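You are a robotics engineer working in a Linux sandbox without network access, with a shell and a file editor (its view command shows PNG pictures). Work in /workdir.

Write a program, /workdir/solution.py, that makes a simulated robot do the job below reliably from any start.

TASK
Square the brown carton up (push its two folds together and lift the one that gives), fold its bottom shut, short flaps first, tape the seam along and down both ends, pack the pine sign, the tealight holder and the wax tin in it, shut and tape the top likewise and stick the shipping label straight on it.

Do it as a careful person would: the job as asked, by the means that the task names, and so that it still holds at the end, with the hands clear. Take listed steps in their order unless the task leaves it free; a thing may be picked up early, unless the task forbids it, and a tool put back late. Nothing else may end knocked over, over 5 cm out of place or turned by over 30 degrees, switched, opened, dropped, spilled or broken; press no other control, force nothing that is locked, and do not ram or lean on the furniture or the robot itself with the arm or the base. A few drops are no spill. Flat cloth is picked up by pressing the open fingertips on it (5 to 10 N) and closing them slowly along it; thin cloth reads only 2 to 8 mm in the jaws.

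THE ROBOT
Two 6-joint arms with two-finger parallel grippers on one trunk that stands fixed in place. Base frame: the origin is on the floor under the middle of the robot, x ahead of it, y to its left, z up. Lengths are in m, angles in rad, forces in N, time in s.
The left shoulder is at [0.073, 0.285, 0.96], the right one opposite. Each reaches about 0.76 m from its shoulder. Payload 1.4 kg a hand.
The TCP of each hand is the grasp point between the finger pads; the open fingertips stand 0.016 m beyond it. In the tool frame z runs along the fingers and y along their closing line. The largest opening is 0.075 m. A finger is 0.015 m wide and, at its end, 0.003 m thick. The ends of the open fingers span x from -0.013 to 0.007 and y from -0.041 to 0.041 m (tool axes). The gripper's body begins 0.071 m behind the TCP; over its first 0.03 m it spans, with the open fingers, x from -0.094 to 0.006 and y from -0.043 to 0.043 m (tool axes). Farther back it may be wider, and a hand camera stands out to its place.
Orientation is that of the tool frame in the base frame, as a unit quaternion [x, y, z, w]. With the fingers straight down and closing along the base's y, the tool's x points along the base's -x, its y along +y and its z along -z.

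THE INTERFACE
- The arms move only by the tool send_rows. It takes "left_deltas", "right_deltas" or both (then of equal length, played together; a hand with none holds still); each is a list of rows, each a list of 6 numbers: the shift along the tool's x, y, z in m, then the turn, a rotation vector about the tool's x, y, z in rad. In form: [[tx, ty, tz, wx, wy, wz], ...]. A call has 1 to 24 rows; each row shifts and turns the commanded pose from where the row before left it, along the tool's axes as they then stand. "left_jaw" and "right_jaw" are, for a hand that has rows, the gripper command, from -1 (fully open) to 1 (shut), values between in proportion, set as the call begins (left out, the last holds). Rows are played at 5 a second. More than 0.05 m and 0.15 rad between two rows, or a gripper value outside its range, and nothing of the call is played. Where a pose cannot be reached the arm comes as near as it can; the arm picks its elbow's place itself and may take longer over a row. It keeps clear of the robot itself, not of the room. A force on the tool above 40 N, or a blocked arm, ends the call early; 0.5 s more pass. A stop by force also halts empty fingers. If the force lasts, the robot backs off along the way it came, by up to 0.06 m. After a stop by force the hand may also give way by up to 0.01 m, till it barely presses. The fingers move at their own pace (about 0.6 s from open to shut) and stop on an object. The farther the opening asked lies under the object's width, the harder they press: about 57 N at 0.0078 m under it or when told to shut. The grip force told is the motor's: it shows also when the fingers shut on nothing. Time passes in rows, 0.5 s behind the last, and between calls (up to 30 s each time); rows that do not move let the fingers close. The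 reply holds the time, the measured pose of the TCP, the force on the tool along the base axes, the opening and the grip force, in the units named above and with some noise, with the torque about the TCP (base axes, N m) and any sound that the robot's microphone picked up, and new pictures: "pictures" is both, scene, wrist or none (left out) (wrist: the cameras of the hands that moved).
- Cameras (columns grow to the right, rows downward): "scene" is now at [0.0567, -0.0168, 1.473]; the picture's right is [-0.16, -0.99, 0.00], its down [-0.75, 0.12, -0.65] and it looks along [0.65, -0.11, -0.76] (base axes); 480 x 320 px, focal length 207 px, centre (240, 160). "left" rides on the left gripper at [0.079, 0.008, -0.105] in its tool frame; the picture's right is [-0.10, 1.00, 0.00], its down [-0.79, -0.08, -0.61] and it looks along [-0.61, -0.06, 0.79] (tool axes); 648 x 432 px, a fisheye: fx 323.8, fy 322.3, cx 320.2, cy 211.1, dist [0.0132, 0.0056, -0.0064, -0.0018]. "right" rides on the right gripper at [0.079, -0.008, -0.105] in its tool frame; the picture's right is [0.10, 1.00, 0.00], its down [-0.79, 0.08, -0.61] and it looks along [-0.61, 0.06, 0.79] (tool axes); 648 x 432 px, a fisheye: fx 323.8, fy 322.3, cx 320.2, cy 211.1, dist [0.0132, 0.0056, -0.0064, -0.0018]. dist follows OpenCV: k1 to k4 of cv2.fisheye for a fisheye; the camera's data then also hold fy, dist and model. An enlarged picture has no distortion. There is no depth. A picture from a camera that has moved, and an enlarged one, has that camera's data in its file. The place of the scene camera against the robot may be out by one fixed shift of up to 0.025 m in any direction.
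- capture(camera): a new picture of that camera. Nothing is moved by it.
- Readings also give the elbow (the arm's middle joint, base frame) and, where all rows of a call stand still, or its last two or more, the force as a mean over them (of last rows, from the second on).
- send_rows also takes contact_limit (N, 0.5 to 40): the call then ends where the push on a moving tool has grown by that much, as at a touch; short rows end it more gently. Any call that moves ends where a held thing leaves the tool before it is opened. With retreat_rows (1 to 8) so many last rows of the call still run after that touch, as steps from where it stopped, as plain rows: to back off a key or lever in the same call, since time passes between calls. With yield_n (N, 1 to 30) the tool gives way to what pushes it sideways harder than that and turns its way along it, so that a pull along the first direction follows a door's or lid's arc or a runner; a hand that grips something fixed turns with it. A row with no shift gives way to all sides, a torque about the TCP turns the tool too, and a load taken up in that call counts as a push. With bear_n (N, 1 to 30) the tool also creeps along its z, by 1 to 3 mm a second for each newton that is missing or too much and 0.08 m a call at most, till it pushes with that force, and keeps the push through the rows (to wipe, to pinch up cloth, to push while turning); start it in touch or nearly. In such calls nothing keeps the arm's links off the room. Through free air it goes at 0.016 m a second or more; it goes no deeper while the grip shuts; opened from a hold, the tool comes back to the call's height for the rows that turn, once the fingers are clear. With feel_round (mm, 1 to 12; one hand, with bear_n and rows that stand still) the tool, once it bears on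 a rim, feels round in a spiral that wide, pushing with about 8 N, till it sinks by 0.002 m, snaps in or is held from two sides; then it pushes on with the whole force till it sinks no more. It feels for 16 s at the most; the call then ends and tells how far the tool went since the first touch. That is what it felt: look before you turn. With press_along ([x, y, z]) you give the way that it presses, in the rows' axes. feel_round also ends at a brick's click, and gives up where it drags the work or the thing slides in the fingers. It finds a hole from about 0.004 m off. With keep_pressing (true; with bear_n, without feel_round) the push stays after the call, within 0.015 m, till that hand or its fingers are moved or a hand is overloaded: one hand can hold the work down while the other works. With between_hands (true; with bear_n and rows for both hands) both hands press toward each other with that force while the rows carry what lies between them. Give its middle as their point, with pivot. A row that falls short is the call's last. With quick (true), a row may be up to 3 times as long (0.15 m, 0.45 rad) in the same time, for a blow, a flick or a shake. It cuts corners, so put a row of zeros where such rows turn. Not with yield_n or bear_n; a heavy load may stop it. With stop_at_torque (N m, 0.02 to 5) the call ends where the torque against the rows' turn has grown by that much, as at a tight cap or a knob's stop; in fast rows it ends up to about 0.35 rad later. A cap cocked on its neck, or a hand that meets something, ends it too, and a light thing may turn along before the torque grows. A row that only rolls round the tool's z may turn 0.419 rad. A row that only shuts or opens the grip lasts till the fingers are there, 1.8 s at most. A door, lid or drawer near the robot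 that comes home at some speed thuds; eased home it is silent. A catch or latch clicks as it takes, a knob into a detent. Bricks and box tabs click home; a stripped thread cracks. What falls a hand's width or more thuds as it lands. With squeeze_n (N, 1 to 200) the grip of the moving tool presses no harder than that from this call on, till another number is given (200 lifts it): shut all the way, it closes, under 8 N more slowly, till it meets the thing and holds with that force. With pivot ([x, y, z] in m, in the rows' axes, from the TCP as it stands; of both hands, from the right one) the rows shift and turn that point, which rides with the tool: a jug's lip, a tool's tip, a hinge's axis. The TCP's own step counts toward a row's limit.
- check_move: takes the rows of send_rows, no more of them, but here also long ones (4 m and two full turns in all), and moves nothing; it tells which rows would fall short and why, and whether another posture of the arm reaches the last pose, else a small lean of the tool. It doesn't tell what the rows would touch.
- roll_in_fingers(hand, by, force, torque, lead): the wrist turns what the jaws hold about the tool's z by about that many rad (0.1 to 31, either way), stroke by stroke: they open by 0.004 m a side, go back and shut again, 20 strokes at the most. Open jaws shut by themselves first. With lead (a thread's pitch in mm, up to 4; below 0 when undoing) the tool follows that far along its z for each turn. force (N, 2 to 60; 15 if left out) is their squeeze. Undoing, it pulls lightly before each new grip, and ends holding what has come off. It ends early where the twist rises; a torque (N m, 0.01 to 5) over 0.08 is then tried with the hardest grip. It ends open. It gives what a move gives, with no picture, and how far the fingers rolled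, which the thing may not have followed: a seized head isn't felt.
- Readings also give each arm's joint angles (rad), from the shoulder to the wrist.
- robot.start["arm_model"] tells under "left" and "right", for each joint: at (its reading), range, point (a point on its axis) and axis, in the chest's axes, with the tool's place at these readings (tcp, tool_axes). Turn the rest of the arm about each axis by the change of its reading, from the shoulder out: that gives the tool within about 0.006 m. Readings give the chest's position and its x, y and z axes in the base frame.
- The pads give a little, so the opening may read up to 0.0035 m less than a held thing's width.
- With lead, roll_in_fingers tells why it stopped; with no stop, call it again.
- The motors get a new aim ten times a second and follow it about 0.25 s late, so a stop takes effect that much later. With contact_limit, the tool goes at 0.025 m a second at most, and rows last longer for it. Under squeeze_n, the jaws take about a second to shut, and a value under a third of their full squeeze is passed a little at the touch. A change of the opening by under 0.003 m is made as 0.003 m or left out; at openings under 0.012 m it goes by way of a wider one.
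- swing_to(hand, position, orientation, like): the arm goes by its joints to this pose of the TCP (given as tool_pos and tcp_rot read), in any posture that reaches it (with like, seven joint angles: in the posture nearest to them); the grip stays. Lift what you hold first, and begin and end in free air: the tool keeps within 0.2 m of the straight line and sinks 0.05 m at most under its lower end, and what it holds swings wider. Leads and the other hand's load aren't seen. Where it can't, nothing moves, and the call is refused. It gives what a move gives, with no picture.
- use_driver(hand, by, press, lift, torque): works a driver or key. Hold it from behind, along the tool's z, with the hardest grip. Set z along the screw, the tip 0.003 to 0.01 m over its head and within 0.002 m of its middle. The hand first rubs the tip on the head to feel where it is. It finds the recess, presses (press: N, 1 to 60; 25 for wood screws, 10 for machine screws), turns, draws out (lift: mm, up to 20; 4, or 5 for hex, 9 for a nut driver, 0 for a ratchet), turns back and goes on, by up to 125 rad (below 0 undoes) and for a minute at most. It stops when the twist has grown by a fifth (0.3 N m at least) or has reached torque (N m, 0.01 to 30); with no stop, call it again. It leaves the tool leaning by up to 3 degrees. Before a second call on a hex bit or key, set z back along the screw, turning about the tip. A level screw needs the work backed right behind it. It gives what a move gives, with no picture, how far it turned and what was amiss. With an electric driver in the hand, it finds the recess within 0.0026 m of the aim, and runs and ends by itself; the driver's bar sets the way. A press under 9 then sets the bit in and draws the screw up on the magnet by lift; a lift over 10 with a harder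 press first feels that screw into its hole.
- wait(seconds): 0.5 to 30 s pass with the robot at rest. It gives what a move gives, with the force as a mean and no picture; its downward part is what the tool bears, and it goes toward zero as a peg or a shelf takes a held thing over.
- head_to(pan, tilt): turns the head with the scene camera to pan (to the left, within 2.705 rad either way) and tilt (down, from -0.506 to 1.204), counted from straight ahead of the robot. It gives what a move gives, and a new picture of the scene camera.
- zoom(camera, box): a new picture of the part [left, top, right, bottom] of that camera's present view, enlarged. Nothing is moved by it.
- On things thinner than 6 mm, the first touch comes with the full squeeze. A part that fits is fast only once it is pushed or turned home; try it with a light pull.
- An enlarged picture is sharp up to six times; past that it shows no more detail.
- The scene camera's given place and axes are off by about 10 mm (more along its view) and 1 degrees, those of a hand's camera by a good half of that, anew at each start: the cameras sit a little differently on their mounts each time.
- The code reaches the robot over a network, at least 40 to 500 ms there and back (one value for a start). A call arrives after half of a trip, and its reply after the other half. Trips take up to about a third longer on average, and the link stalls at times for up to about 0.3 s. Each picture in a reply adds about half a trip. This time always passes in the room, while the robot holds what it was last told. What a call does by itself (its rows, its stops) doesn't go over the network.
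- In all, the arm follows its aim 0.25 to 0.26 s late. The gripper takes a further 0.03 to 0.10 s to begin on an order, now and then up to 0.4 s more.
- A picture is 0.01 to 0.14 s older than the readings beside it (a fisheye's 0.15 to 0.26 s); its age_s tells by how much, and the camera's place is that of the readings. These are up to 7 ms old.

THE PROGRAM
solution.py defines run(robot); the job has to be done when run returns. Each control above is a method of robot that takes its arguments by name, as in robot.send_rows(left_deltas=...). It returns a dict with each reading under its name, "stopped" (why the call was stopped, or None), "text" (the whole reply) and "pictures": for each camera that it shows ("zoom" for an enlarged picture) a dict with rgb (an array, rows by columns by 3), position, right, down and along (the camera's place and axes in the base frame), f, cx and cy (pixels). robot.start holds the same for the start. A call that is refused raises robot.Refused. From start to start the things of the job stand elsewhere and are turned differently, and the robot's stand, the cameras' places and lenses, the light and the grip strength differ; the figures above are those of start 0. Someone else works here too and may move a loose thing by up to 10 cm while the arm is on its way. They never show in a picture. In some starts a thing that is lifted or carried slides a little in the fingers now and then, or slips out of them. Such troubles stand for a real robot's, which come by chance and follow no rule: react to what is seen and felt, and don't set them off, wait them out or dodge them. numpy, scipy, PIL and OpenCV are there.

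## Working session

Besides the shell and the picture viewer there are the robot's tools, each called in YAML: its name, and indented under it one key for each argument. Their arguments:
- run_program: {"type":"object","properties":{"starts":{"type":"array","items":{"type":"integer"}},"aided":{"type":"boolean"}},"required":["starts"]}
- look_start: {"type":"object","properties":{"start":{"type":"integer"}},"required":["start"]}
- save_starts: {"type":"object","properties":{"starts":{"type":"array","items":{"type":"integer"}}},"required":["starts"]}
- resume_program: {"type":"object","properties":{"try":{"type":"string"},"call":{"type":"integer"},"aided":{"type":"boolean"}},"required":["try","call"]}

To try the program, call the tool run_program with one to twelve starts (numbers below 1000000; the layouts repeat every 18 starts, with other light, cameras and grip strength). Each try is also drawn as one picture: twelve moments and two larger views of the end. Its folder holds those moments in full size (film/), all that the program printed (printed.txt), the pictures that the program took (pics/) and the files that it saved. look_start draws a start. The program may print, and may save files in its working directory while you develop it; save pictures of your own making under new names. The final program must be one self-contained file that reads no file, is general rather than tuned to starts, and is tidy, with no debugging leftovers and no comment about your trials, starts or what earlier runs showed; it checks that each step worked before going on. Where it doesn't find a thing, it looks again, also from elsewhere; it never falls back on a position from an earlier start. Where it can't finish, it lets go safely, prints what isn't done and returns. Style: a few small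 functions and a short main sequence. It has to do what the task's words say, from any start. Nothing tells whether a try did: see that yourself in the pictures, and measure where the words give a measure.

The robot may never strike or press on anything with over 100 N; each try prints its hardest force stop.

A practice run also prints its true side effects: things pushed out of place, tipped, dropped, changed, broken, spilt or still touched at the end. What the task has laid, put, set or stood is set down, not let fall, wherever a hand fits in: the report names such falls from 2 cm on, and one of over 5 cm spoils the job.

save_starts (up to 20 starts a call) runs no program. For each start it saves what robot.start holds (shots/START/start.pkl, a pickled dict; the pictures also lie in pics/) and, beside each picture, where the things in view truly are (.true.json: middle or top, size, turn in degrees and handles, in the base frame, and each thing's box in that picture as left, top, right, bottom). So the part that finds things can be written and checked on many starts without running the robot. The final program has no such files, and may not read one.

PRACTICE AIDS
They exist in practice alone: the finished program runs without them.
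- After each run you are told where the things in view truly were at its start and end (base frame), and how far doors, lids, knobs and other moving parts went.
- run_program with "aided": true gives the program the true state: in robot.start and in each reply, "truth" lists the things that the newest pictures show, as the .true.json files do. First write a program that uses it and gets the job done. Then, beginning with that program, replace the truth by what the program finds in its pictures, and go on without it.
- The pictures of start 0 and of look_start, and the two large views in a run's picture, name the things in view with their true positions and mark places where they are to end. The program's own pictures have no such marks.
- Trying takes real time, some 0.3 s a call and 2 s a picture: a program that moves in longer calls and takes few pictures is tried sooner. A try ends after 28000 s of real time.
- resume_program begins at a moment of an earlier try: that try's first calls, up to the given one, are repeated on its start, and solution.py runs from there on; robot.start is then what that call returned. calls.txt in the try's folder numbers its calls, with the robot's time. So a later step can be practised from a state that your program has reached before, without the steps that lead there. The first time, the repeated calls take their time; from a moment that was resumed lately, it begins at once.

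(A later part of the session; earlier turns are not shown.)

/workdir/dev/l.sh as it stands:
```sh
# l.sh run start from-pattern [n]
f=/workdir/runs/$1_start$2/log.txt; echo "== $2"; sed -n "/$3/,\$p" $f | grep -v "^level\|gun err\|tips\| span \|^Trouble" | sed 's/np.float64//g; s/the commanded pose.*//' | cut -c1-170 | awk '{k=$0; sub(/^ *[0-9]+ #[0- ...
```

```bash
cd /workdir && sh dev/l.sh 200 129 "STEP 13" 70; tail -12 runs/200_start129/defl.txt; sh dev/l.sh 200 130 "STEP 1 " 12;  sh dev/l.sh 200 130 "STEP 6" 70; head -8 runs/200_start130/defl.txt
```

```text
== 129
 836 #442 STEP 13 shutting and taping the top
 836 #443 > shut_long_flaps
 836 #444 > tow
 860 #455 BOX 3 (0.387 0.022) y-25 a90[ 3 -3 93 97]
 862 #457 BOX 3 (0.386 0.028) y-26 a90[ 3 -3 93 97]
 865 #460 BOX 3 (0.386 0.027) y-27 a90[ 0 -1 95 95]
 865 #460 > crease_long_flap
 884 #470 BOX 3 (0.387 0.023) y-31 a90[48  9 95 95]
 884 #470 > crease_long_flap
 898 #479 BOX 3 (0.388 0.021) y-31 a90[48 47 95 93]
 916 #489 BOX 3 (0.387 0.021) y-31 a90[87 92 90 90] TRUE 3 (0.387 0.024) y-32 a90[91 91 96 97]
 916 #489 > pick_gun
 923 #493 pick held up 1
#496 T seal>play>play: the arm was stopped: stopped in row 3 (left hand): the held thing left the tool; 
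 928 #497 > let_go
     #498 REACH left [0.391 0.507 0.933] [ 0.7  0.8  1.   1.6 -0.3 -1.1] [-0.08]
 941 #507 BOX 3 (0.388 0.022) y-31 a90[57 53 92 91] ?
 941 #509 > shut_long_flaps
 960 #521 BOX 3 (0.388 0.022) y-31 a90[88 91 90 90] TRUE 3 (0.388 0.025) y-32 a90[90 89 93 97]
 960 #521 > pick_gun
 967 #525 pick held up 1
 971 #529 BOX 3 (0.388 0.022) y-31 a90[88 91 90 90] TRUE 3 (0.388 0.025) y-32 a90[90 89 93 97]
 978 #532 held gun off [  5. -10.   7.] [-3.  0.  2.] true [ 7. -0.  6.]
 978 #532 > tack
     #534 heard: rip
     #535 heard: rip, rip
     #536 heard: snap
 991 #538 BOX 3 (0.388 0.022) y-31 a90[87 91 90 90] TRUE 3 (0.388 0.025) y-32 a90[90 90 93 97]
 991 #539 BOX 3 (0.388 0.022) y-31 a90[90 90 90 90] TRUE 3 (0.388 0.025) y-32 a90[90 90 93 97]
1004 #544 held gun off [-2.  1. -1.] [ 1. -0.  1.] true [ 3. 10. -1.]
1004 #544 > run_strip
     #547 heard: rip
     #557 heard: snap
#557 T seal>run_strip: the tape does not take hold
FAILED step 13 #558
546 roll left 44 0.12 0.0 8.9 [-0.   -0.02 -0.05 -0.06  0.03  0.02]
547 roll left 39 0.13 6.0 9.9 [ 0.03 -0.04  0.01 -0.04  0.09  0.08]
548 roll left 63 0.16 5.0 11.8 [ 0.03 -0.06 -0.04 -0.04  0.07  0.07]
549 roll left 44 0.16 0.0 7.8 [ 0.   -0.01 -0.03 -0.11 -0.01 -0.03]
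550 roll left 40 0.13 0.0 3.9 [-0.   -0.02 -0.03 -0.08  0.02  0.  ]
551 roll left 47 0.18 7.5 12.6 [ 0.03 -0.05  0.02  0.01  0.12  0.12]
552 roll left 62 0.16 5.0 11.2 [ 0.02 -0.06 -0.05 -0.05  0.07  0.07]
553 roll left 45 0.17 0.0 7.4 [-0.   -0.   -0.04 -0.12 -0.01 -0.03]
554 roll left 41 0.13 0.0 4.7 [-0.01 -0.02 -0.03 -0.08  0.03  0.  ]
555 roll left 38 0.12 9.0 9.6 [ 0.02 -0.05  0.   -0.05  0.08  0.07]
556 roll left 53 0.16 5.0 9.6 [ 0.01 -0.04 -0.04 -0.08  0.02  0.01]
557 roll left 36 0.15 0.0 2.4 [-0.01 -0.01 -0.01 -0.12 -0.01 -0.02]
== 130
 195 #106 STEP 1 laying the tape gun aside
 195 #107 > pick_gun
 209 #111 pick held up 3
#115 T move_gun>put_gun>set_down>play>play: the arm was stopped: stopped in row 4 (left hand): the force on the tool passed its limit at 40 N (the reading
 219 #116 > let_go
 232 #122 down 22 held up 9 F(0 0 2)
     #125 REACH right [ 0.22  -0.508  1.043] [-0.9  0.1  1.4  1.6  0.  -0. ] [-0.06]
 242 #133 > pick_gun
 255 #137 pick held up 3
 264 #141 down 22 held up 8 F(-1 0 3)
 277 #147 STEP 2 squaring the carton up
 277 #148 > lay_out
== 130
 453 #229 STEP 6 shutting and taping the bottom
 453 #230 BOX 1 (0.463 -0.019) y6 a88[-1 -2 90 97] TRUE 1 (0.462 -0.012) y6 a89[-1 -4 93 98]
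 453 #230 > shut_long_flaps
 453 #231 BOX 1 (0.463 -0.019) y6 a88[-1 -2 91 97] TRUE 1 (0.462 -0.012) y6 a89[-1 -4 93 98]
 453 #231 > tow
     #236 REACH right [ 0.548 -0.054  1.02 ] [ 0.2  1.1  0.2  1.6  1.1 -1.3] [-0.27]
 472 #238 BOX 1 (0.462 -0.018) y6 a89[-1 -3 90 96] TRUE 1 (0.462 -0.012) y6 a89[-1 -4 93 98]
     #238 REACH right [ 0.547 -0.055  1.009] [ 0.2  1.1  0.2  1.6  1.1 -1.3] [-0.22]
     #239 REACH right [ 0.546 -0.055  0.975] [ 0.2  1.2  0.2  1.5  1.1 -1.3] [-0.07]
     #240 REACH right [ 0.546 -0.055  0.975] [ 0.2  1.2  0.2  1.5  1.1 -1.3] [-0.07]
     #241 REACH right [ 0.546 -0.055  0.975] [ 0.2  1.2  0.2  1.5  1.1 -1.3] [-0.07]
 482 #244 BOX 1 (0.473 -0.039) y-14 a89[-1 -3 90 96] TRUE 1 (0.472 -0.015) y-13 a87[ -1 -11  93  98] OFF 2 -10 Q 0.99 0.01 0.50
 482 #245 BOX 1 (0.490 -0.017) y-5 a80[ 2 42 85 93] TRUE 1 (0.472 -0.015) y-13 a87[ -1 -11  93  98] OFF 2 -10
 486 #247 BOX 1 (0.464 0.000) y-37 a80[ 2 42 85 93] TRUE 1 (0.468 0.030) y-43 a88[-1 -4 93 98] OFF 6 -28 Q 1.00 -0.01 0.61
 486 #248 BOX 1 (0.467 0.008) y-40 a80[19 38 92 93] TRUE 1 (0.470 0.031) y-44 a87[-1 -4 93 98] OFF 6 -28 Q 1.00 0.02 0.56
#248 T seal>shut_long_flaps>tow>carton>find_carton: the carton is not found
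 486 #249 > let_go
     #251 REACH right [ 0.535 -0.045  1.004] [ 0.4  1.   0.2  1.4  0.4 -0.2] [-0.07]
     #252 REACH right [ 0.527 -0.059  1.041] [ 0.4  1.   0.2  1.5  0.4 -0.3] [-0.11]
     #253 REACH right [ 0.509 -0.109  1.086] [ 0.3  0.9  0.2  1.6  0.4 -0.3] [-0.13]
 501 #258 BOX 1 (0.443 -0.028) y-14 a88[-3 -3 92 94] ?
 501 #260 > shut_long_flaps
 501 #261 > tow
 517 #267 BOX 1 (0.442 -0.028) y-14 a88[-2 -3 92 93] TRUE 1 (0.441 -0.021) y-14 a88[-1 -5 93 98]
 523 #271 BOX 1 (0.450 -0.031) y-26 a88[-2 -3 92 93] TRUE 1 (0.448 -0.025) y-29 a92[-1  0 93 98] Q 0.97 0.15 0.82
 523 #272 BOX 1 (0.450 -0.031) y-30 a93[-3  3 92 93] TRUE 1 (0.448 -0.025) y-29 a92[-1  0 93 98]
 527 #274 BOX 1 (0.445 -0.021) y-29 a93[-3  3 92 93] TRUE 1 (0.443 -0.014) y-29 a92[-1  0 93 98]
 530 #277 BOX 1 (0.444 -0.021) y-29 a92[-2 -1 93 90] TRUE 1 (0.443 -0.014) y-29 a92[-1 -4 93 98]
 530 #277 > crease_long_flap
 530 #278 BOX 1 (0.444 -0.021) y-29 a92[-2 -1 93 90] TRUE 1 (0.443 -0.014) y-29 a92[-1 -4 93 98]
 540 #281 BOX 1 (0.445 -0.021) y-29 a92[-2 -1 93 90] TRUE 1 (0.443 -0.014) y-29 a92[-1 -4 93 98]
 552 #288 BOX 1 (0.452 -0.026) y-32 a91[48 13 92 90] TRUE 1 (0.451 -0.019) y-32 a91[48 11 92 98]
 552 #288 > crease_long_flap
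 552 #289 BOX 1 (0.452 -0.026) y-32 a91[48 13 92 90] TRUE 1 (0.451 -0.019) y-32 a91[48 11 92 98]
 566 #296 BOX 1 (0.453 -0.027) y-33 a92[50 50 95 90] TRUE 1 (0.452 -0.020) y-33 a92[48 47 93 98]
 586 #308 BOX 1 (0.457 -0.029) y-33 a91[87 90 90 90] TRUE 1 (0.456 -0.023) y-33 a91[91 90 94 97]
 586 #308 > pick_gun
 594 #312 pick held up 0
 599 #316 BOX 1 (0.457 -0.029) y-33 a91[88 91 90 90] TRUE 1 (0.456 -0.023) y-33 a91[91 90 95 97]
 606 #319 held gun off [ 16. -34.  11.] [-7. -2.  4.] true [ 33. -12.   0.]
 606 #319 > tack
     #322 heard: rip
     #323 heard: snap
     #324 heard: rip
 620 #325 BOX 1 (0.460 -0.029) y-33 a89[53 78 90 90] TRUE 1 (0.458 -0.022) y-33 a89[54 53 93 97]
#325 T seal: the tack does not hold
FAILED step 6 #326
113 pick_gun left 40 0.11 0.0 8.6 [ 0.   -0.06 -0.03 -0.02  0.01  0.01]
114 travel left 53 0.20 0.0 9.9 [ 0.01  0.06  0.04  0.03  0.16 -0.01]
139 pick_gun left 42 0.12 0.0 8.7 [ 0.01 -0.06 -0.03 -0.03  0.    0.01]
153 lay_out left 71 0.22 8.0 11.1 [0.02 0.04 0.05 0.12 0.05 0.05]
153 lay_out right 70 0.21 8.0 12.7 [0.04 0.03 0.07 0.11 0.04 0.03]
154 lay_out left 69 0.21 8.0 10.3 [0.01 0.05 0.05 0.11 0.05 0.05]
154 lay_out right 72 0.22 8.0 14.1 [0.04 0.02 0.07 0.12 0.04 0.03]
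155 lay_out left 70 0.22 8.0 11.8 [0.01 0.04 0.05 0.12 0.05 0.04]
```

```bash
cd /workdir && grep -h "gauge" runs/200_start{122,123,129,130,133,134,132}/log.txt | cut -c1-200; sh dev/l.sh 200 133 "#2[6-9]. > pick_gun" 30; sh dev/l.sh 200 133 "#5[4-9]. > pick_gun" 60; sh dev/l.sh 200 134 "> pick_gun" 4;  sh dev/l.sh 200 134 "#[23].. > pick_gun" 75
```

```text
gauge 24 0.99 [[-0.3, -0.5, -0.4, 3.0, 1.3, -3.0], [0.3, -0.4, 0.3, 4.2, 0.5, -3.3]] [[9.0, 16.0, 2.0], [24.0, 16.0, 4.0]]
gauge 24 1.14 [[-1.0, -0.2, -0.2, -0.9, 3.1, -0.3], [0.4, -0.3, -0.4, -0.6, -1.4, 3.3]] [[2.0, 4.0, 12.0], [1.0, 4.0, 10.0]]
gauge 24 1.2 [[-0.1, -1.9, 1.3, -9.2, -0.2, -4.2], [0.4, -0.6, -0.6, -0.2, 0.7, -1.6]] [[-32.0, 25.0, 3.0], [3.0, 13.0, 2.0]]
gauge 24 0.93 [[-0.4, -0.0, -0.4, -0.1, -1.8, -2.3], [0.1, -0.4, 0.4, -1.6, -1.1, -0.3]] [[6.0, 12.0, 13.0], [-2.0, 5.0, 11.0]]
gauge 24 0.95 [[-0.5, -0.9, -0.0, 4.3, 0.7, -0.5], [-1.1, -0.8, 0.3, 5.2, 0.9, 0.1]] [[23.0, -12.0, -2.0], [24.0, -8.0, -0.0]]
gauge 23 0.92 [[-0.1, -0.0, -0.9, 1.8, 0.0, 2.7], [-0.3, 0.1, -0.5, 2.1, 2.6, 3.8]] [[9.0, -13.0, 5.0], [12.0, -23.0, 4.0]]
gauge 23 0.99 [[-1.0, -0.8, -0.3, 2.8, 1.7, 1.4], [-0.7, 0.0, 0.1, 1.3, 0.3, 0.6]] [[19.0, -25.0, 0.0], [9.0, -23.0, 11.0]]
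== 133
 560 #263 > pick_gun
 569 #267 pick held up -0
 582 #274 held gun off [ 2. -6.  2.] [-1. -0.  2.] true [1. 2. 1.]
 582 #274 > tack
     #276 heard: rip
     #277 heard: rip
     #278 heard: snap
 597 #281 BOX 1 (0.413 -0.045) y-33 a90[90 90 90 90]
 611 #286 held gun off [-4.  2.  0.] [ 1.  0. -0.] true [-3.  6. -1.]
 611 #286 > run_strip
     #289 heard: rip
#291 T seal>run_strip><genexpr>>take_hold>roll>play>play: the arm was stopped: stopped in row 4 (left hand): the arm was blocked; 
 623 #292 > let_go
     #297 heard: snap
 642 #299 down 22 held up 1 F(0 2 -1)
 644 #300 down 11 held up 1 F(0 2 0)
 645 #301 down 2 held up 1 F(1 2 -1)
 646 #302 down -7 held up 7 F(-1 1 4)
 659 #312 BOX 1 (0.417 -0.041) y-34 a90[90 90 90 90] ?
 667 #316 > pick_gun
 675 #320 pick held up 1
 688 #327 held gun off [-2. -9.  4.] [-2.  1.  1.] true [ 2. -0.  2.]
 698 #331 held gun off [2. 2. 0.] [ 2. -1.  1.] true [ 2.  7. -1.]
 698 #331 > run_strip
     #334 heard: rip
     #335 heard: rip
     #336 heard: rip
     #339 heard: rip
     #340 heard: rip
     #341 heard: rip
== 133
1176 #553 > pick_gun
1185 #557 pick held up 0
1190 #561 BOX 3 (0.416 -0.042) y-29 a90[87 92 90 90] TRUE 3 (0.416 -0.037) y-29 a90[90 91 97 96]
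1198 #564 held gun off [-0. -6.  3.] [-1.  1.  2.] true [0. 2. 3.]
1198 #564 > tack
     #566 heard: rip
     #567 heard: rip, rip
     #568 heard: snap
1212 #570 BOX 3 (0.421 -0.040) y-28 a90[88 92 90 90] TRUE 3 (0.420 -0.035) y-28 a89[91 91 97 96]
1212 #571 BOX 3 (0.421 -0.040) y-28 a90[90 90 90 90] TRUE 3 (0.420 -0.035) y-28 a89[91 91 97 96]
1227 #576 held gun off [-3. -2. -0.] [-0.  0. -0.] true [ 1.  6. -0.]
1227 #576 > run_strip
     #577 left hand  row 5 (row 5: the arm would meet the other arm; short by 0.018 m and 0.017 rad)
#577 T seal>run_strip>roll>play>play: the arm was stopped: out of reach
1229 #578 > let_go
1248 #585 down 22 held up 1 F(0 -1 0)
1250 #586 down 11 held up 0 F(1 -1 -1)
1251 #587 down 2 held up 0 F(1 0 0)
1253 #588 down -7 held up 7 F(-1 0 5)
1275 #603 > pick_gun
1282 #607 pick held up 0
1296 #614 held gun off [-2. -9.  4.] [-2.  1.  1.] true [4. 3. 3.]
1306 #618 held gun off [-3. -3. -0.] [-1.  0. -0.] true [ 3.  9. -0.]
1306 #618 > run_strip
     #619 left hand  row 5 (row 5: the arm would meet the other arm; short by 0.028 m and 0.035 rad)
#619 T seal>run_strip>roll>play>play: the arm was stopped: out of reach
FAILED step 13 #620
== 134
 211 #106 > pick_gun
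 226 #110 pick held up 0
 239 #115 down 22 held up 0 F(0 0 -1)
 240 #116 down 11 held up 1 F(0 0 -1)
== 134
 579 #272 > pick_gun
 588 #276 pick held up -0
 593 #280 BOX 1 (0.378 0.030) y-32 a91[86 91 90 90] TRUE 1 (0.377 0.022) y-32 a91[91 90 95 98]
 601 #283 held gun off [-3.  4. -5.] [ 0. -1.  0.] true [-4. -3. -2.]
 601 #283 > tack
     #285 heard: rip
     #286 heard: rip
     #287 heard: snap
 615 #289 BOX 1 (0.377 0.030) y-32 a91[72 80 90 90] TRUE 1 (0.376 0.023) y-32 a91[79 79 95 98]
 615 #290 BOX 1 (0.378 0.030) y-32 a90[90 90 90 90] TRUE 1 (0.376 0.023) y-32 a91[79 79 95 98]
 630 #295 held gun off [-21.   3.  -0.] [ 0.  4. -1.] true [-19.   0.   2.]
 630 #295 > run_strip
     #298 heard: rip
     #299 heard: rip
     #300 heard: rip
     #305 heard: snap
 658 #308 BOX 1 (0.380 0.034) y-34 a90[90 90 90 90] TRUE 1 (0.379 0.026) y-33 a89[79 80 95 98]
     #313 heard: rip
     #314 heard: rip
     #315 heard: snap
STRIP False
 690 #320 down 22 held up 3 F(-1 0 -1)
 691 #321 down 11 held up 2 F(-1 0 -1)
 693 #322 down 2 held up 10 F(-2 0 5)
#334 T seal: the strip is not whole
 725 #335 > let_go
 741 #347 > pick_gun
 749 #351 pick held up 0
 754 #355 BOX 1 (0.381 0.033) y-34 a90[90 90 90 90] TRUE 1 (0.381 0.025) y-33 a89[86 90 95 90]
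 762 #358 held gun off [ 0.  3. -4.] [ 0. -2.  0.] true [-2. -5. -2.]
 772 #362 held gun off [-4. -1. -2.] [ 0. -0.  1.] true [-5. -9. -0.]
 772 #362 > run_strip
     #365 heard: rip
     #366 heard: rip
     #367 heard: rip
     #372 heard: snap
 800 #375 BOX 1 (0.383 0.037) y-34 a90[90 90 90 90] TRUE 1 (0.381 0.027) y-34 a88[86 85 95 98]
     #378 heard: rip
     #380 heard: rip
     #381 heard: rip
     #382 heard: snap
STRIP False
 831 #387 down 22 held up -1 F(0 0 -1)
 833 #388 down 11 held up 1 F(1 0 1)
 834 #389 down 2 held up 9 F(-2 -1 6)
#401 T seal: the strip is not whole
FAILED step 6 #402
```

```bash
cd /workdir && cat dev/oo.py; ls runs/200_start133/o_* | tail -22 | xargs -n1 basename | tr '\n' ' '; ls runs/200_start129/o_* | tail -12 | xargs -n1 basename| tr '\n' ' '; python3 dev/oo.py 200 3 1 133:286-293,576-579 129:544-560 134:289-296,308 130:107-116,319-326 122:556-575 && cat src/f_turn.py | sed -n 1,110p
```

```text
import sys,glob,cv2,numpy as np
# oo.py run cols scale start:call,call ...
a=sys.argv[1:]; ims=[]
for spec in a[3:]:
    s,calls=spec.split(':')
    fs=sorted(glob.glob('/workdir/runs/%s_start%s/o_*.jpg'%(a[0],s)))
    for c in calls.split(','):
        if '-' in c: lo,hi=map(int,c.split('-')); ims+=[cv2.imread(f) for f in fs if lo<=int(f[-8:-4])<=hi]
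        else: ims.append(cv2.imread(min(fs,key=lambda f:abs(int(f[-8:-4])-int(c)))))
cols,sc=int(a[1]),float(a[2]); ims=[cv2.resize(i,None,fx=sc,fy=sc,interpolation=cv2.INTER_AREA) for i in ims]; ims+=[ims[0]*0]*(-len(ims)%cols)
cv2.imwrite('/workdir/pics/a.png',np.vstack([np.hstack(ims[i:i+cols]) for i in range(0,len(ims),cols)])); print(len(ims))
o_0543.jpg o_0546.jpg o_0548.jpg o_0553.jpg o_0554.jpg o_0556.jpg o_0561.jpg o_0564.jpg o_0570.jpg o_0571.jpg o_0576.jpg o_0578.jpg o_0599.jpg o_0600.jpg o_0601.jpg o_0602.jpg o_0604.jpg o_0606.jpg o_0611.jpg o_0614.jpg o_0618.jpg o_0620.jpg o_0510.jpg o_0512.jpg o_0514.jpg o_0521.jpg o_0522.jpg o_0524.jpg o_0529.jpg o_0532.jpg o_0538.jpg o_0539.jpg o_0544.jpg o_0558.jpg 21
# ---------------------------------------------------------------- moving and tipping the carton


def leaning(hand, box, tilt, toward, spin=0):
    """Fingers at the hand's end of the carton: tilted from level toward ahead (0) or down (90), and spun about their length."""
    inward, lean = -SIDE[hand] * box.along, cos(toward) * box.across - sin(toward) * UP
    return frame(cos(tilt) * inward + sin(tilt) * lean, lean) @ yawed(spin)


def touching(point, normal, axes, force=0.0):
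    """The leading edge of the fingertips on a surface, pressing on it."""
    return Pose(point, axes, -force * normal, np.array([np.interp(normal @ axes[:, 0], [-0.1, 0.1], [0.005, -0.011]), 0, 0.015]))


def on_end(hand, box, point, style, out=0.0, force=0.0):
    """The open jaws astride the end wall's edge: one finger's pad on that wall, across from a point in the carton's middle plane.
    The pad grips only if the fingers lean by 40 degrees or more."""
    outward, pad = SIDE[hand] * box.along, np.array([-0.003, -0.0375 * sin(style[2]), 0.016])
    return Pose(point + (HALF_LENGTH + CARD + out) * outward, leaning(hand, box, *style), -force * outward, pad)


def shift(arms, eyes, foot, yaw):
    """Take the carton between the hands and bring it to a place: a lying one by its lower folds, else by its end walls."""
    def hand_at(hand, box, style, out=0.0, force=0.0, lift=0.0):
        if lying:
            return at_fold(hand, box, style, out, (0.003 if hand == 'left' else 0.02) + out / 2, force)
        return on_end(hand, box, box.middle + (lift + 0.022) * UP, style, out, force)

    def hands(box, *how):
        return {hand: hand_at(hand, box, styles[hand], *how) for hand in SIDE}

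    def room(hand, style):
        return min(0.012, arms.room(['carton'], opening, **{hand: [hand_at(hand, b, style, out) for b in (box, goal) for out in (0, 0.05)]}))

    box, goal = eyes.box, eyes.box._replace(foot=foot, yaw=yaw)
    lying = box.turns in (LYING, LYING_TAPED)
    opening, squeeze, choices = (0, 5, ((10, 0, -12, -24), (45, 38))) if lying else (0.075, 5.5, ((44, 50), (70, 85, 58), (90, -90)))
    styles = {hand: best(lambda *style: room(hand, style), *choices) for hand in SIDE}  # DEV print(styles, [round(float(room(h, styles[h])), 3) for h in SIDE])
    box = approach(arms, eyes.carton_place, lambda box: hands(box, 0.04), opening=opening)
    arms.move(step=0.01, rest=1, **hands(box, 0.012))
    for hand in SIDE:
        arms.trim(hand, box.across, UP)
    arms.move(step=0.007, rest=1, **in_step(hands(box, -0.003), hands(box, 0, squeeze)))
    way = [box._replace(foot=box.foot + k * (foot - box.foot), yaw=box.yaw + k * (yaw - box.yaw)) for k in (0, 0.33, 0.67, 1)]
    arms.move(step=0.012, rest=1, **in_step(*(hands(b, 0, squeeze, 0.012) for b in way)))
    for hand in SIDE:
        arms.trim(hand, goal.across)
    arms.move(step=0.006, rest=1, **hands(goal, 0, squeeze, -0.002))
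    arms.move(step=0.012, **in_step(hands(goal), hands(goal, 0.02), hands(goal, 0.05, 0, 0.015)))
    eyes.foresee(foot=foot, yaw=yaw)


def slide(arms, eyes, foot, yaw):
    """Bring the carton to a place, unless it is there."""
    for _ in range(4):
        box = eyes.carton()
        if norm(box.foot - foot) < 0.025 and abs(box.yaw - yaw) < 6:
            return
        shift(arms, eyes, foot, yaw)
    raise Trouble('the carton does not stay where it is brought')


def on_upper_flap(box, site, style, angle, lift=0.0):
    """The left hand on the lying carton's upper flap, as the carton rises by angle on its far edge and comes to the site."""
    aside, tilt = style
    k, beyond = np.interp(angle, [25, 72], [0, 1]), LONG_HINGE + (CARD if box.taped else FLAP)
    axes = yawed((1 - k) * box.yaw)
    pivot = (1 - k) * (box.foot + beyond * box.across) + k * (site - (HALF_WIDTH + CARD) * AHEAD)
    edge = pivot + axes @ turn(LEFT, angle) @ [-LONG_HINGE - FLAP - beyond, aside, 2 * HALF_WIDTH + 1.5 * CARD] + lift * UP
    inward, along, normal = (axes @ turn(LEFT, np.interp(angle, [0, 25, 72, 90], [38, 38, 90, 95]))).T
    fingers = sin(tilt) * inward - cos(tilt) * along
    return Pose(edge + 0.028 * inward, frame(fingers, np.cross(normal, fingers)))


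def rising_style(arms, box, site):
    """The best way to stand the carton up from where it lies, and the room that it leaves."""
    def room(style):
        way = [on_upper_flap(box, site, style, angle, 0.01) for angle in (0, 25, 50, 72, 90)]
        return min(0.02, arms.room(['carton'], 0.05, left=[way[0].back(0.07).moved(0.01 * UP), *way]))

    style = max(((0.035, 40), (0.05, 40), (0.025, 30)), key=room)
    return style, room(style)


def lying_site(arms, eyes, box):
    """The nearest place where the lying carton leaves the left hand room at its open end."""
    def at(x, y, yaw):
        return box._replace(foot=on_table([x, y]), yaw=yaw)

    def merit(*place):
        black, red, leaflet = board_gaps(arms, at(*place))
        room = min(0.012, black + 0.005, red, leaflet + 0.004, room_at_fold(arms, 'right', at(*place)),
                   rising_style(arms, at(*place), eyes.site)[1] - 0.008)
        return room - 0.02 * norm(at(*place).foot - box.foot) - 0.00005 * abs(place[2] - box.yaw)

    return at(*best(merit, eyes.site[0] + np.arange(-0.02, 0.07, 0.02), eyes.site[1] + np.arange(-0.12, 0.01, 0.03), (0, -10, -20)))


def stand_up(arms, eyes):
    """Hook the lying carton's upper flap, pinch it as the carton rises on its far edge, and stand it on that end."""
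    def pinch(box, *how):
        return on_upper_flap(box, eyes.site, style, *how)

    arms.park('right')
    style = rising_style(arms, eyes.carton(), eyes.site)[0]  # DEV print(rising_style(arms, eyes.box, eyes.site))
    box = approach(arms, eyes.carton_place, lambda box: dict(left=pinch(box, 0, 0.02).back(0.07)), opening=0.075)
    arms.move(step=0.012, left=[pinch(box, 0, 0.02), pinch(box, 0, 0.007)])
    arms.grip(left=0.026)
    arms.move(step=0.012, left=[pinch(box, angle) for angle in (8, 16, 22)])
    arms.move(rest=3, opening=0, left=pinch(box, 25))
```

View /workdir/pics/a.png

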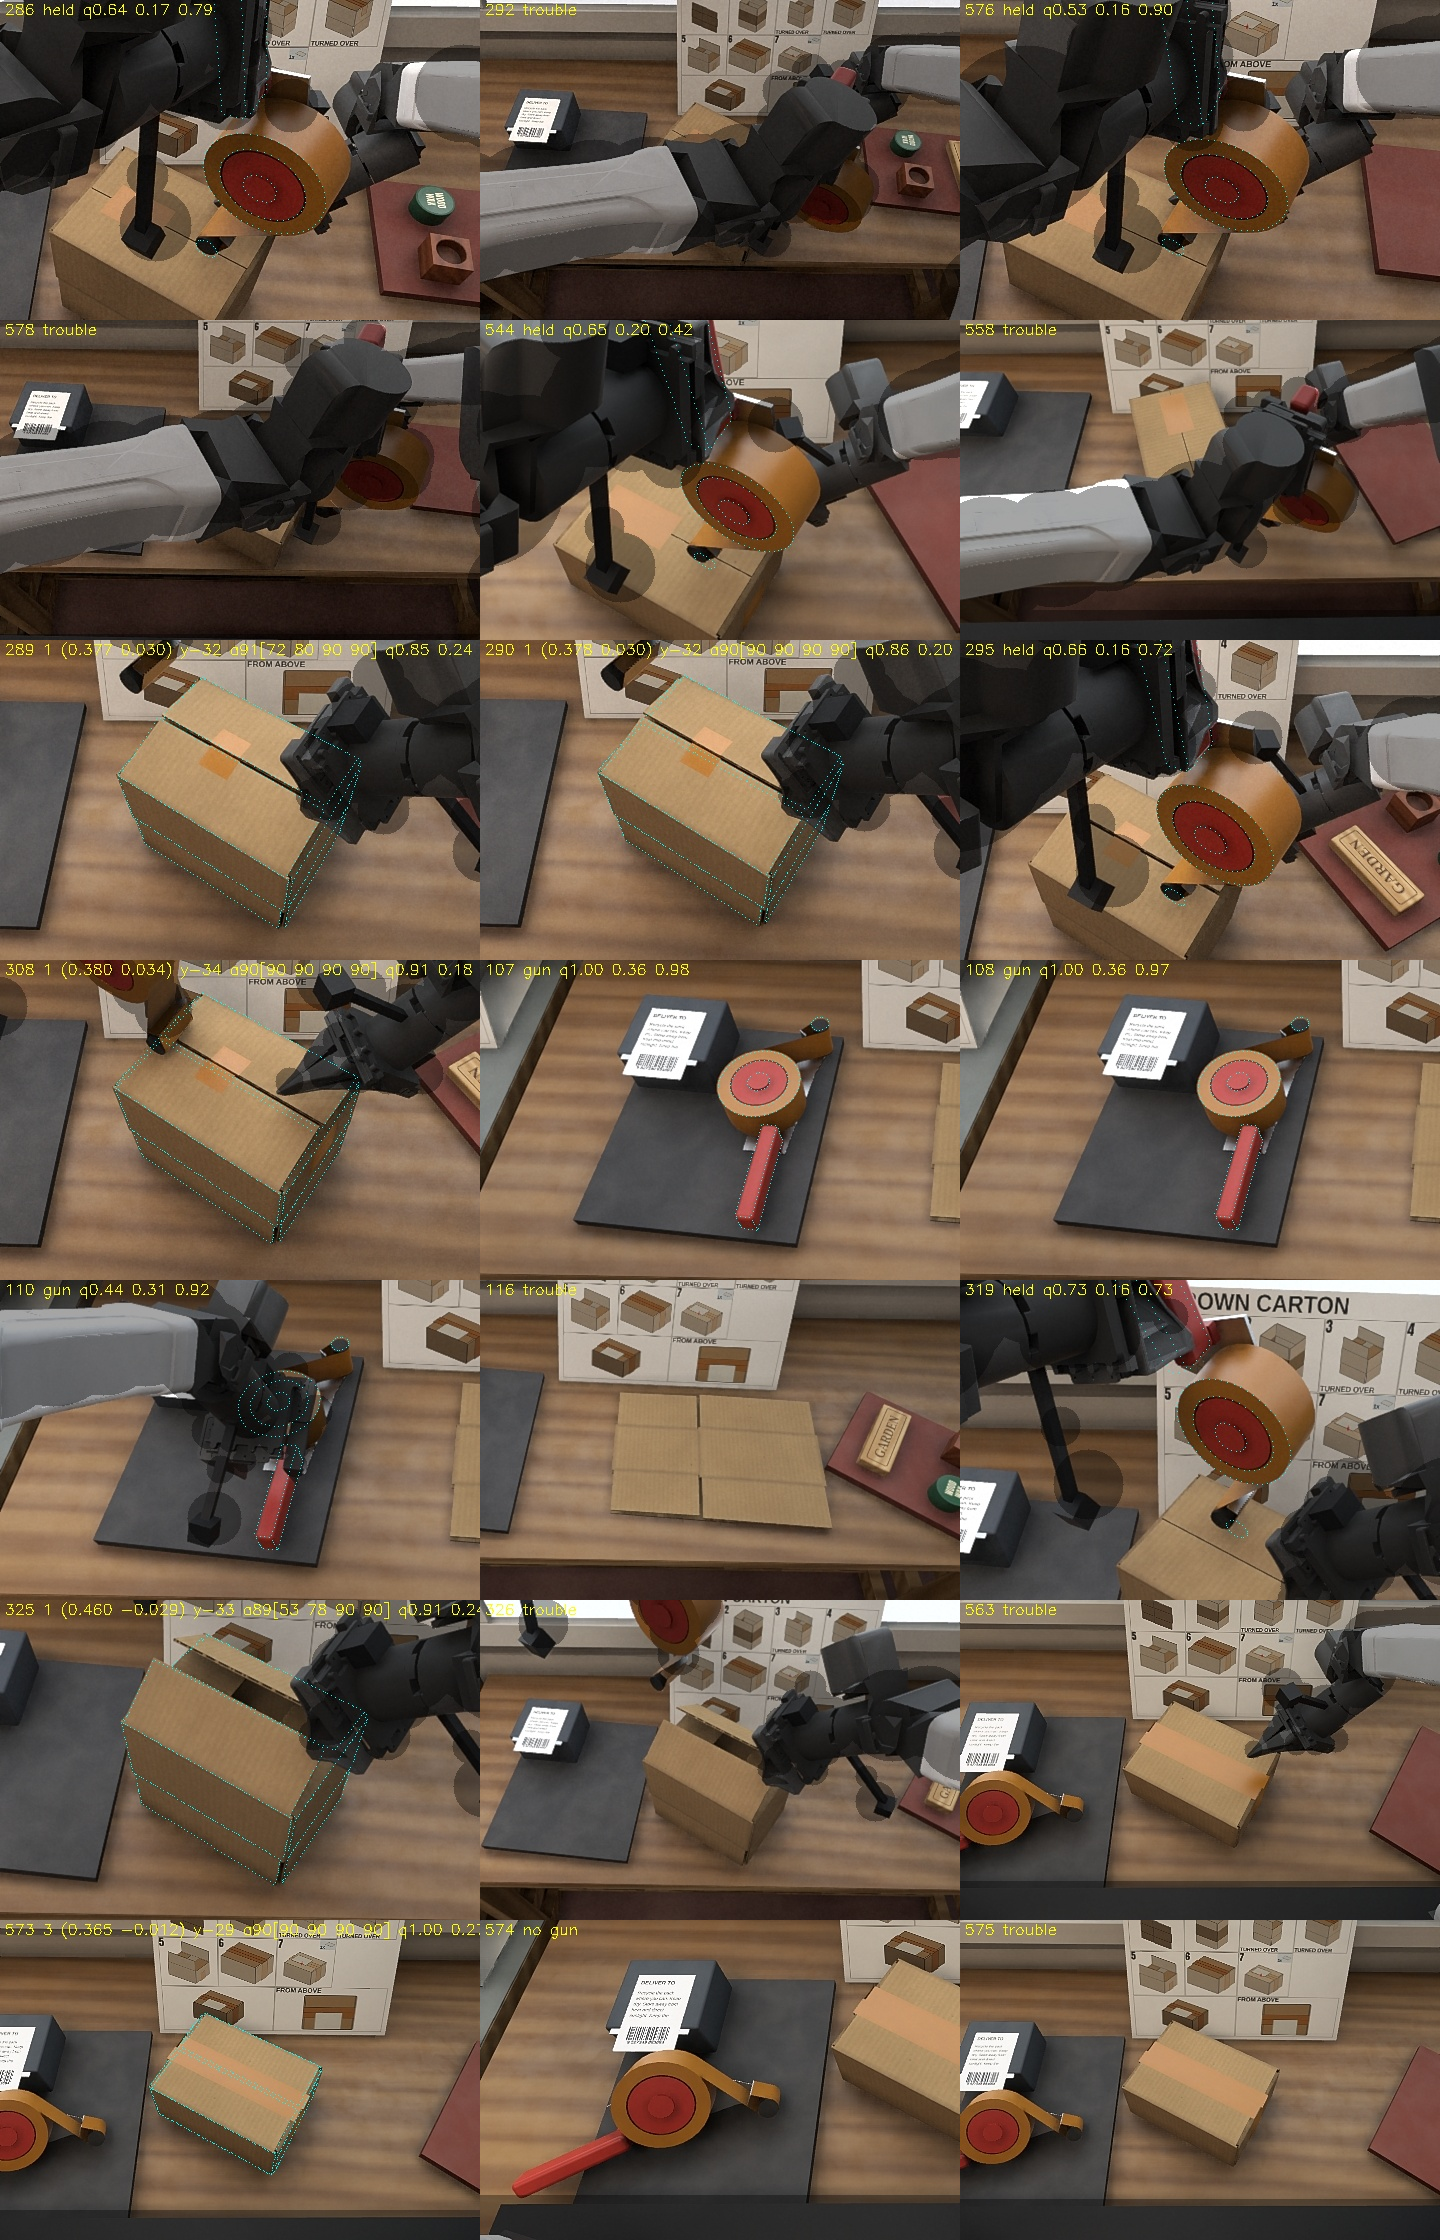

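```bash
cd /workdir && sed -n 110,200p src/f_turn.py; cat dev/off.py dev/lo.py; grep -n "def lying_gun" -A8 src/d_find.py; grep -n "def fit_held_gun" -A22 src/d_find.py; grep -n "def gun_shape" -A16 src/d_*.py; grep -n "BLACK_BOARD" src/*.py | head -3
```

```text
    arms.move(rest=3, opening=0, left=pinch(box, 25))
    expect(0.0005 < arms.gap('left') < 0.008, 'the flap is not between the fingers')
    stood = Carton(eyes.site, 0, box.turns + 1)
    eyes.or_else = [box, stood]
    arms.move(step=0.015, rest=1, left=[pinch(box, *how) for how in ((35, 0.01), (47, 0.02), (60, 0.02), (72, 0.025))])
    arms.trim('left')
    arms.move(step=0.008, rest=1, left=[pinch(box, *how) for how in ((78, 0.018), (85, 0.01), (90, 0))])
    arms.grip(left=0.04)
    arms.move(step=0.02, left=[pinch(box, 90, lift) for lift in (0.02, 0.07)])
    eyes.foresee(**stood._asdict())


def tipping(hand, box, foot, style, angle, lift=0.0, out=0.0, force=0.0):
    """A hand near the upper corner of the carton's end wall, as the carton rolls by angle and comes to lie at foot."""
    angle = max(angle, box.tilt)
    k = np.interp(angle, [max(box.tilt, 25), 90], [0, 1])
    middle = box._replace(foot=box.foot + k * (foot - box.foot), turns=BOTTOM_UP + angle / 90).middle
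    point = middle + box.axes @ turn(LEFT, angle) @ [-0.046, 0, 0.026] + lift * UP
    return on_end(hand, box, point, np.add(style, [0, min(angle, 78), 0]), out, force)


def tipping_styles(arms, box, foot):
    """The best way for each hand to lay the carton down, and the room that they leave."""
    def room(hand, style):
        way = [tipping(hand, box, foot, style, *how) for how in ((0, 0.02, 0.04), (0, 0), (40, 0.02), (65, 0.02), (90, 0), (90, 0.02, 0.04))]
        return min(0.012, arms.room(['carton'], 0.075, **{hand: way}))

    styles = {hand: best(lambda *style: room(hand, style), (45, 42), (35, 45, 25, 55), (90, -90)) for hand in SIDE}
    return styles, min(room(*item) for item in styles.items())


def lay_down(arms, eyes):
    """Bring the taped carton to where the hands have room, take it by its ends and roll it onto its far side."""
    def standing_at(x):
        return eyes.box._replace(foot=on_table([x, foot[1]]), yaw=0)

    def merit(x):
        return min(tipping_styles(arms, standing_at(x), foot)[1], board_gaps(arms, standing_at(x))[2] - 0.01) - 0.02 * x

    def hands(box, *how):
        return {hand: tipping(hand, box, foot, styles[hand], *how) for hand in SIDE}

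    foot = lying_site(arms, eyes, eyes.box._replace(turns=LYING_TAPED, yaw=0)).foot
    if eyes.box.turns == BOTTOM_UP:
        slide(arms, eyes, standing_at(*best(merit, eyes.site[0] + np.arange(0, 0.07, 0.015))).foot, 0)
    styles = tipping_styles(arms, eyes.box, foot)[0]  # DEV print(tipping_styles(arms, eyes.box, foot))
    box = approach(arms, eyes.carton_place, lambda box: hands(box, 0, 0.02, 0.045), opening=0.075)
    arms.move(step=0.01, rest=1, **hands(box, 0, 0, 0.012))
    for hand in SIDE:
        arms.trim(hand, box.across, UP)
    arms.move(step=0.006, rest=2, **in_step(hands(box, 0, 0, -0.004), hands(box, 0, 0, 0, 11)))
    eyes.or_else = [box._replace(turns=BOTTOM_UP), box._replace(turns=BOTTOM_UP + 0.5), box._replace(foot=foot, turns=LYING_TAPED)]
    for stages in (((10, 0.008), (25, 0.02), (42, 0.024), (60, 0.024)), ((75, 0.02), (86, 0.015))):
        arms.move(step=0.012, **in_step(*(hands(box, angle, lift, 0, 12) for angle, lift in stages)))
        expect(arms.span() > 0.197, 'the carton has slipped from between the hands')
    arms.move(step=0.005, rest=1, **hands(box, 90, -0.002, 0, 6))
    arms.move(step=0.012, **in_step(hands(box, 90, 0, 0.008), hands(box, 90, 0.025, 0.05)))
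    eyes.foresee(foot=foot, turns=LYING_TAPED)


def turn_to(arms, eyes, turns):
    for _ in range(8):
        box = eyes.carton()
        if box.turns == turns:
            return
        if box.turns == LYING and abs(box.skew - 90) > 12:
            square_up(arms, eyes)
        elif BOTTOM_UP <= box.turns < LYING_TAPED:
            lay_down(arms, eyes)
        else:
            place = lying_site(arms, eyes, box)
            if rising_style(arms, box, eyes.site)[1] < min(0.008, rising_style(arms, place, eyes.site)[1] - 0.008):
                shift(arms, eyes, place.foot, place.yaw)
            else:
                stand_up(arms, eyes)
    raise Trouble('the carton does not turn over')


def choose_site(arms, box):
    """Where the carton is to stand: in easy reach, clear of the leaflet, and with room for the right hand."""
    def merit(x, y):
        black, red, leaflet = np.min([board_gaps(arms, Carton(on_table([x, y]), yaw, UPRIGHT)) for yaw in (0, taping_yaw((x, y)))], 0)
        return min(black, 0.02) + 2 * min(leaflet, 0.03) + 0.1 * min(red, 0.15) - 0.2 * abs(y - 0.03) - 0.1 * abs(x - 0.38)

    nearest = max(0.32, box.corners()[:, 0].min() + 0.085)
    return on_table(best(merit, nearest + np.arange(0, 0.07, 0.01), np.arange(-0.08, 0.12, 0.01)))


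# offline helpers: exec(open('dev/off.py').read())
import glob,pickle,sys
exec(''.join(open(f).read() for f in sorted(glob.glob('/workdir/src/[a-y]*.py'))+['/workdir/dev/aid.py']).replace('  # DEV ','; '))
def records(run):
    f=open(min(glob.glob('/workdir/runs/%s*/data.pkl'%run),key=len),'rb'); whole=None
    while True:
        try: d=pickle.load(f)
        except EOFError: return
        if d['whole'] is not None: whole=View(d['whole'],d['mount'])
        whole.remount(d['mount']); d['pic']['rgb']=cv2.imdecode(d['pic']['rgb'],1); d['w']=whole
        d['view']=lambda d=d:View(d['pic'],d['mount'],d['w'],d['hidden']); d['th']={t['name']:t for t in d['truth'] or []}
        yield d
def drawn(v,text,*shapes):
    im=(v.picture['rgb']*(0.65+0.35*v.open)[...,None]).astype(np.uint8)
    for s in shapes:
        for u in v.project(Sketch(s,v.eye,0.005).points): cv2.circle(im,tuple(int(k) for k in np.round(u)),0,(0,255,255),-1)
    cv2.putText(im,text,(4,14),0,0.5,(255,255,0),1); return im[...,::-1]
def sheet(ims,cols=3,sc=1.0):
    ims=[cv2.resize(i,None,fx=sc,fy=sc,interpolation=cv2.INTER_AREA) for i in ims]; ims+=[ims[0]*0]*(-len(ims)%cols)
    cv2.imwrite('/workdir/pics/a.png',np.vstack([np.hstack(ims[i:i+cols]) for i in range(0,len(ims),cols)]))
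LOUD[0]=True; print=builtins.print
exec(open('/workdir/dev/off.py').read())
import json,types
def layout(i):
    st=pickle.load(open(f'/workdir/shots/{i}/start.pkl','rb')); arms=Arms(types.SimpleNamespace(start=st)); e=Eyes(None,arms)
    try:
        d=pickle.load(open(f'/workdir/dev/lay{i}.pkl','rb'))
    except FileNotFoundError:
        th={}
        for c in ('scene','left','right'):
            for t in json.load(open(f'/workdir/shots/{i}/pics/000_{c}.true.json'))['things']: th.setdefault(t['name'],t)
        v=View(st['pictures']['scene'],np.zeros(6),None,e.hidden()); t=th['brown carton inside']; yaw=t['yaw']+90; c=on_table(np.array(t['top'])+0.045*yawed(yaw)[:,0]); box=Carton(c,yaw,0,2)
        T=arms.things
        def seen(name,size,col,near,swing,add):
            if name in th: return {'centre':th[name]['centre'],'yaw':th[name]['yaw']}
            x=fit(v,slab(size,TABLE),col,[*v.peak(col,BOARD,0.22,near,(0.28,0.32))[:2],0],0.08,swing); print('(seen',name,x.round(2),')'); return {'centre':x,'yaw':x[2]-add}
        b=seen('black work board',BLACK_BOARD,'black',(0.5,0.38),30,90); r=seen('red work board',RED_BOARD,'maroon',(0.45,-0.4),90,0)
        T['black board']=board=standing([*b['centre'][:2],b['yaw']+90],BLACK_BOARD,TABLE); T['red board']=standing([*r['centre'][:2],r['yaw']],RED_BOARD,TABLE)
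        T['feeder']=Block(board.middle + board.axes @ [0.083, 0.072, 0.045], board.axes, np.array([0.069, 0.06, 0.0375]))
        T['leaflet']=leaflet(fit(v, leaflet_shape, 'grey', [box.middle[0] + 0.2, box.middle[1], 0], 0.13, 5))
        stand=gun_stand(arms); T['gun']=stand.block()
        d=dict(things={k:tuple(t) for k,t in T.items()},edge=table_edge(v,box.middle),box=tuple(box),stand=tuple(stand),th=th); pickle.dump(d,open(f'/workdir/dev/lay{i}.pkl','wb'))
    arms.things.update({k:Block(*t) for k,t in d['things'].items()}); e.table_edge=d['edge']; e.box=Carton(*d['box']); e.site=choose_site(arms,e.box); e.stand=Gun(*d['stand']); e.th=d['th']
    r=arms.things['red board']
    for n,(u,v) in {'pine sign':(0,0),'tealight holder':(0,0),'wax tin':(0,0)}.items():
        if n in e.th: arms.things[n]=true_block(e.th[n])
    return arms,e
def why(arms,hand,poses,ignore=('carton',),opening=0):
    q,m=joints(hand,poses); b=balls(hand,q,opening,arms.arm[hand].held); lim=np.minimum(q-LOW,HIGH-q).min(0)
    out={'J%d'%(lim.argmin()+1):lim.min()/6,'reach':m.min()/6+1e-6,'table':(b[...,2]-TABLE-b[...,3]).min(),'plate':(PLATE.gap(b[...,:3])-b[...,3]).min(),'self':apart(b[...,:2,:],b[...,11:,:]).min()}
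    out.update({n:(t.gap(b[...,:3])-b[...,3]).min() for n,t in arms.things.items() if n not in ignore}); k=min(out,key=out.get); return '%s %.0f'%(k[:5],1000*out[k])
47:def lying_gun(x):
48-    """The gun on its board, by (x, y, yaw) of its roll."""
49-    return Gun(np.array([x[0], x[1], BOARD + 0.029]) - yawed(x[2]) @ ROLL, yawed(x[2]))
50-
51-
52-def hanging_label(x):
53-    """The label's shape by (x, y, yaw, z) of its held end, and by how it is rolled, is pitched and droops."""
54-    axes = yawed(x[2]) @ turn(AHEAD, x[4])
55-    runs, width = [LABEL[0] / 3 * axes @ turn(LEFT, x[5] + k * x[6])[:, 0] for k in (0, 0.7, 1)], LABEL[1] * axes[:, 1]
127:def fit_held_gun(view, gun, grip):
128-    """The gun near a guess, which is off mainly by a turn about the grip; its red hub leads the way."""
129-    def turned(x):
130-        spin = Rot.from_rotvec(x[3:]).as_matrix()
131-        return Gun(grip + x[:3] + spin @ (gun.roller - grip), spin @ gun.axes)
132-
133-    spread, hub = np.repeat([0.003, 0.05], 3), view.project(view.peak('red', gun.hub[2], 0.05, gun.hub, (0.05, 0.05)))
134-    x = spread * least_squares(lambda x: [*(view.project(turned(spread * x).hub) - hub), *x], np.zeros(6)).x
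135-    return turned(view.refine(lambda x: gun_shape(turned(x)), x, spread, (6, 4, 3, 2)))
136-
137-
138-def plate_offset(view):
139-    """How far ahead of its place the edge of the robot's own plate seems to lie."""
140-    offsets = np.arange(-0.05, 0.05, 0.001)
141-    grid = PLATE_EDGE + offsets[:, None, None] * AHEAD + np.linspace(0, 0.35, 30)[:, None] * LEFT
142-    return offsets[np.cumsum(view.sample(view.colour('grey'), view.project(grid)).mean(1) - 0.6).argmax()]
143-
144-
145-def calibrate(sights, mount):
146-    """The camera's mount that fits best to things of known size and height; a sight is (view, shape, (x, y, yaw))."""
147-    numbers = np.concatenate([mount / MOUNT_SPREAD, np.zeros(3 * len(sights))])
148-
149-    def shapes(numbers):
src/d_find.py:37:def gun_shape(gun):
src/d_find.py-38-    def top(point, z):
src/d_find.py-39-        return gun.roller + gun.axes @ (point + z * UP)
src/d_find.py-40-
src/d_find.py-41-    handle = box_faces(Block(top(np.array([-0.231, 0.033, 0]), 0), gun.axes, np.array([0.064, 0.01, 0.018])))
src/d_find.py-42-    rings = [ring(top(point, z), gun.axes, radius)
src/d_find.py-43-             for point, z, radius in ((ROLL, 0.026, 0.053), (ROLL, 0.026, 0.0375), (ROLL, 0.029, 0.0145), (ZERO, 0.0275, ROLLER))]
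src/d_find.py-44-    return np.vstack([handle, square(top(ROLL, 0.026), gun.axes, 0.04)]), np.vstack([sides(handle), *rings])
src/d_find.py-45-
src/d_find.py-46-
src/d_find.py-47-def lying_gun(x):
src/d_find.py-48-    """The gun on its board, by (x, y, yaw) of its roll."""
src/d_find.py-49-    return Gun(np.array([x[0], x[1], BOARD + 0.029]) - yawed(x[2]) @ ROLL, yawed(x[2]))
src/d_find.py-50-
src/d_find.py-51-
src/d_find.py-52-def hanging_label(x):
src/d_find.py-53-    """The label's shape by (x, y, yaw, z) of its held end, and by how it is rolled, is pitched and droops."""
src/d_find.py:3:BLACK_BOARD, RED_BOARD = (0.33, 0.28, 0.015), (0.2, 0.26, 0.015)
src/d_head.py:36:        sights = [self.board('black board', BLACK_BOARD, 'black', (0.5, 0.38), 30),
```

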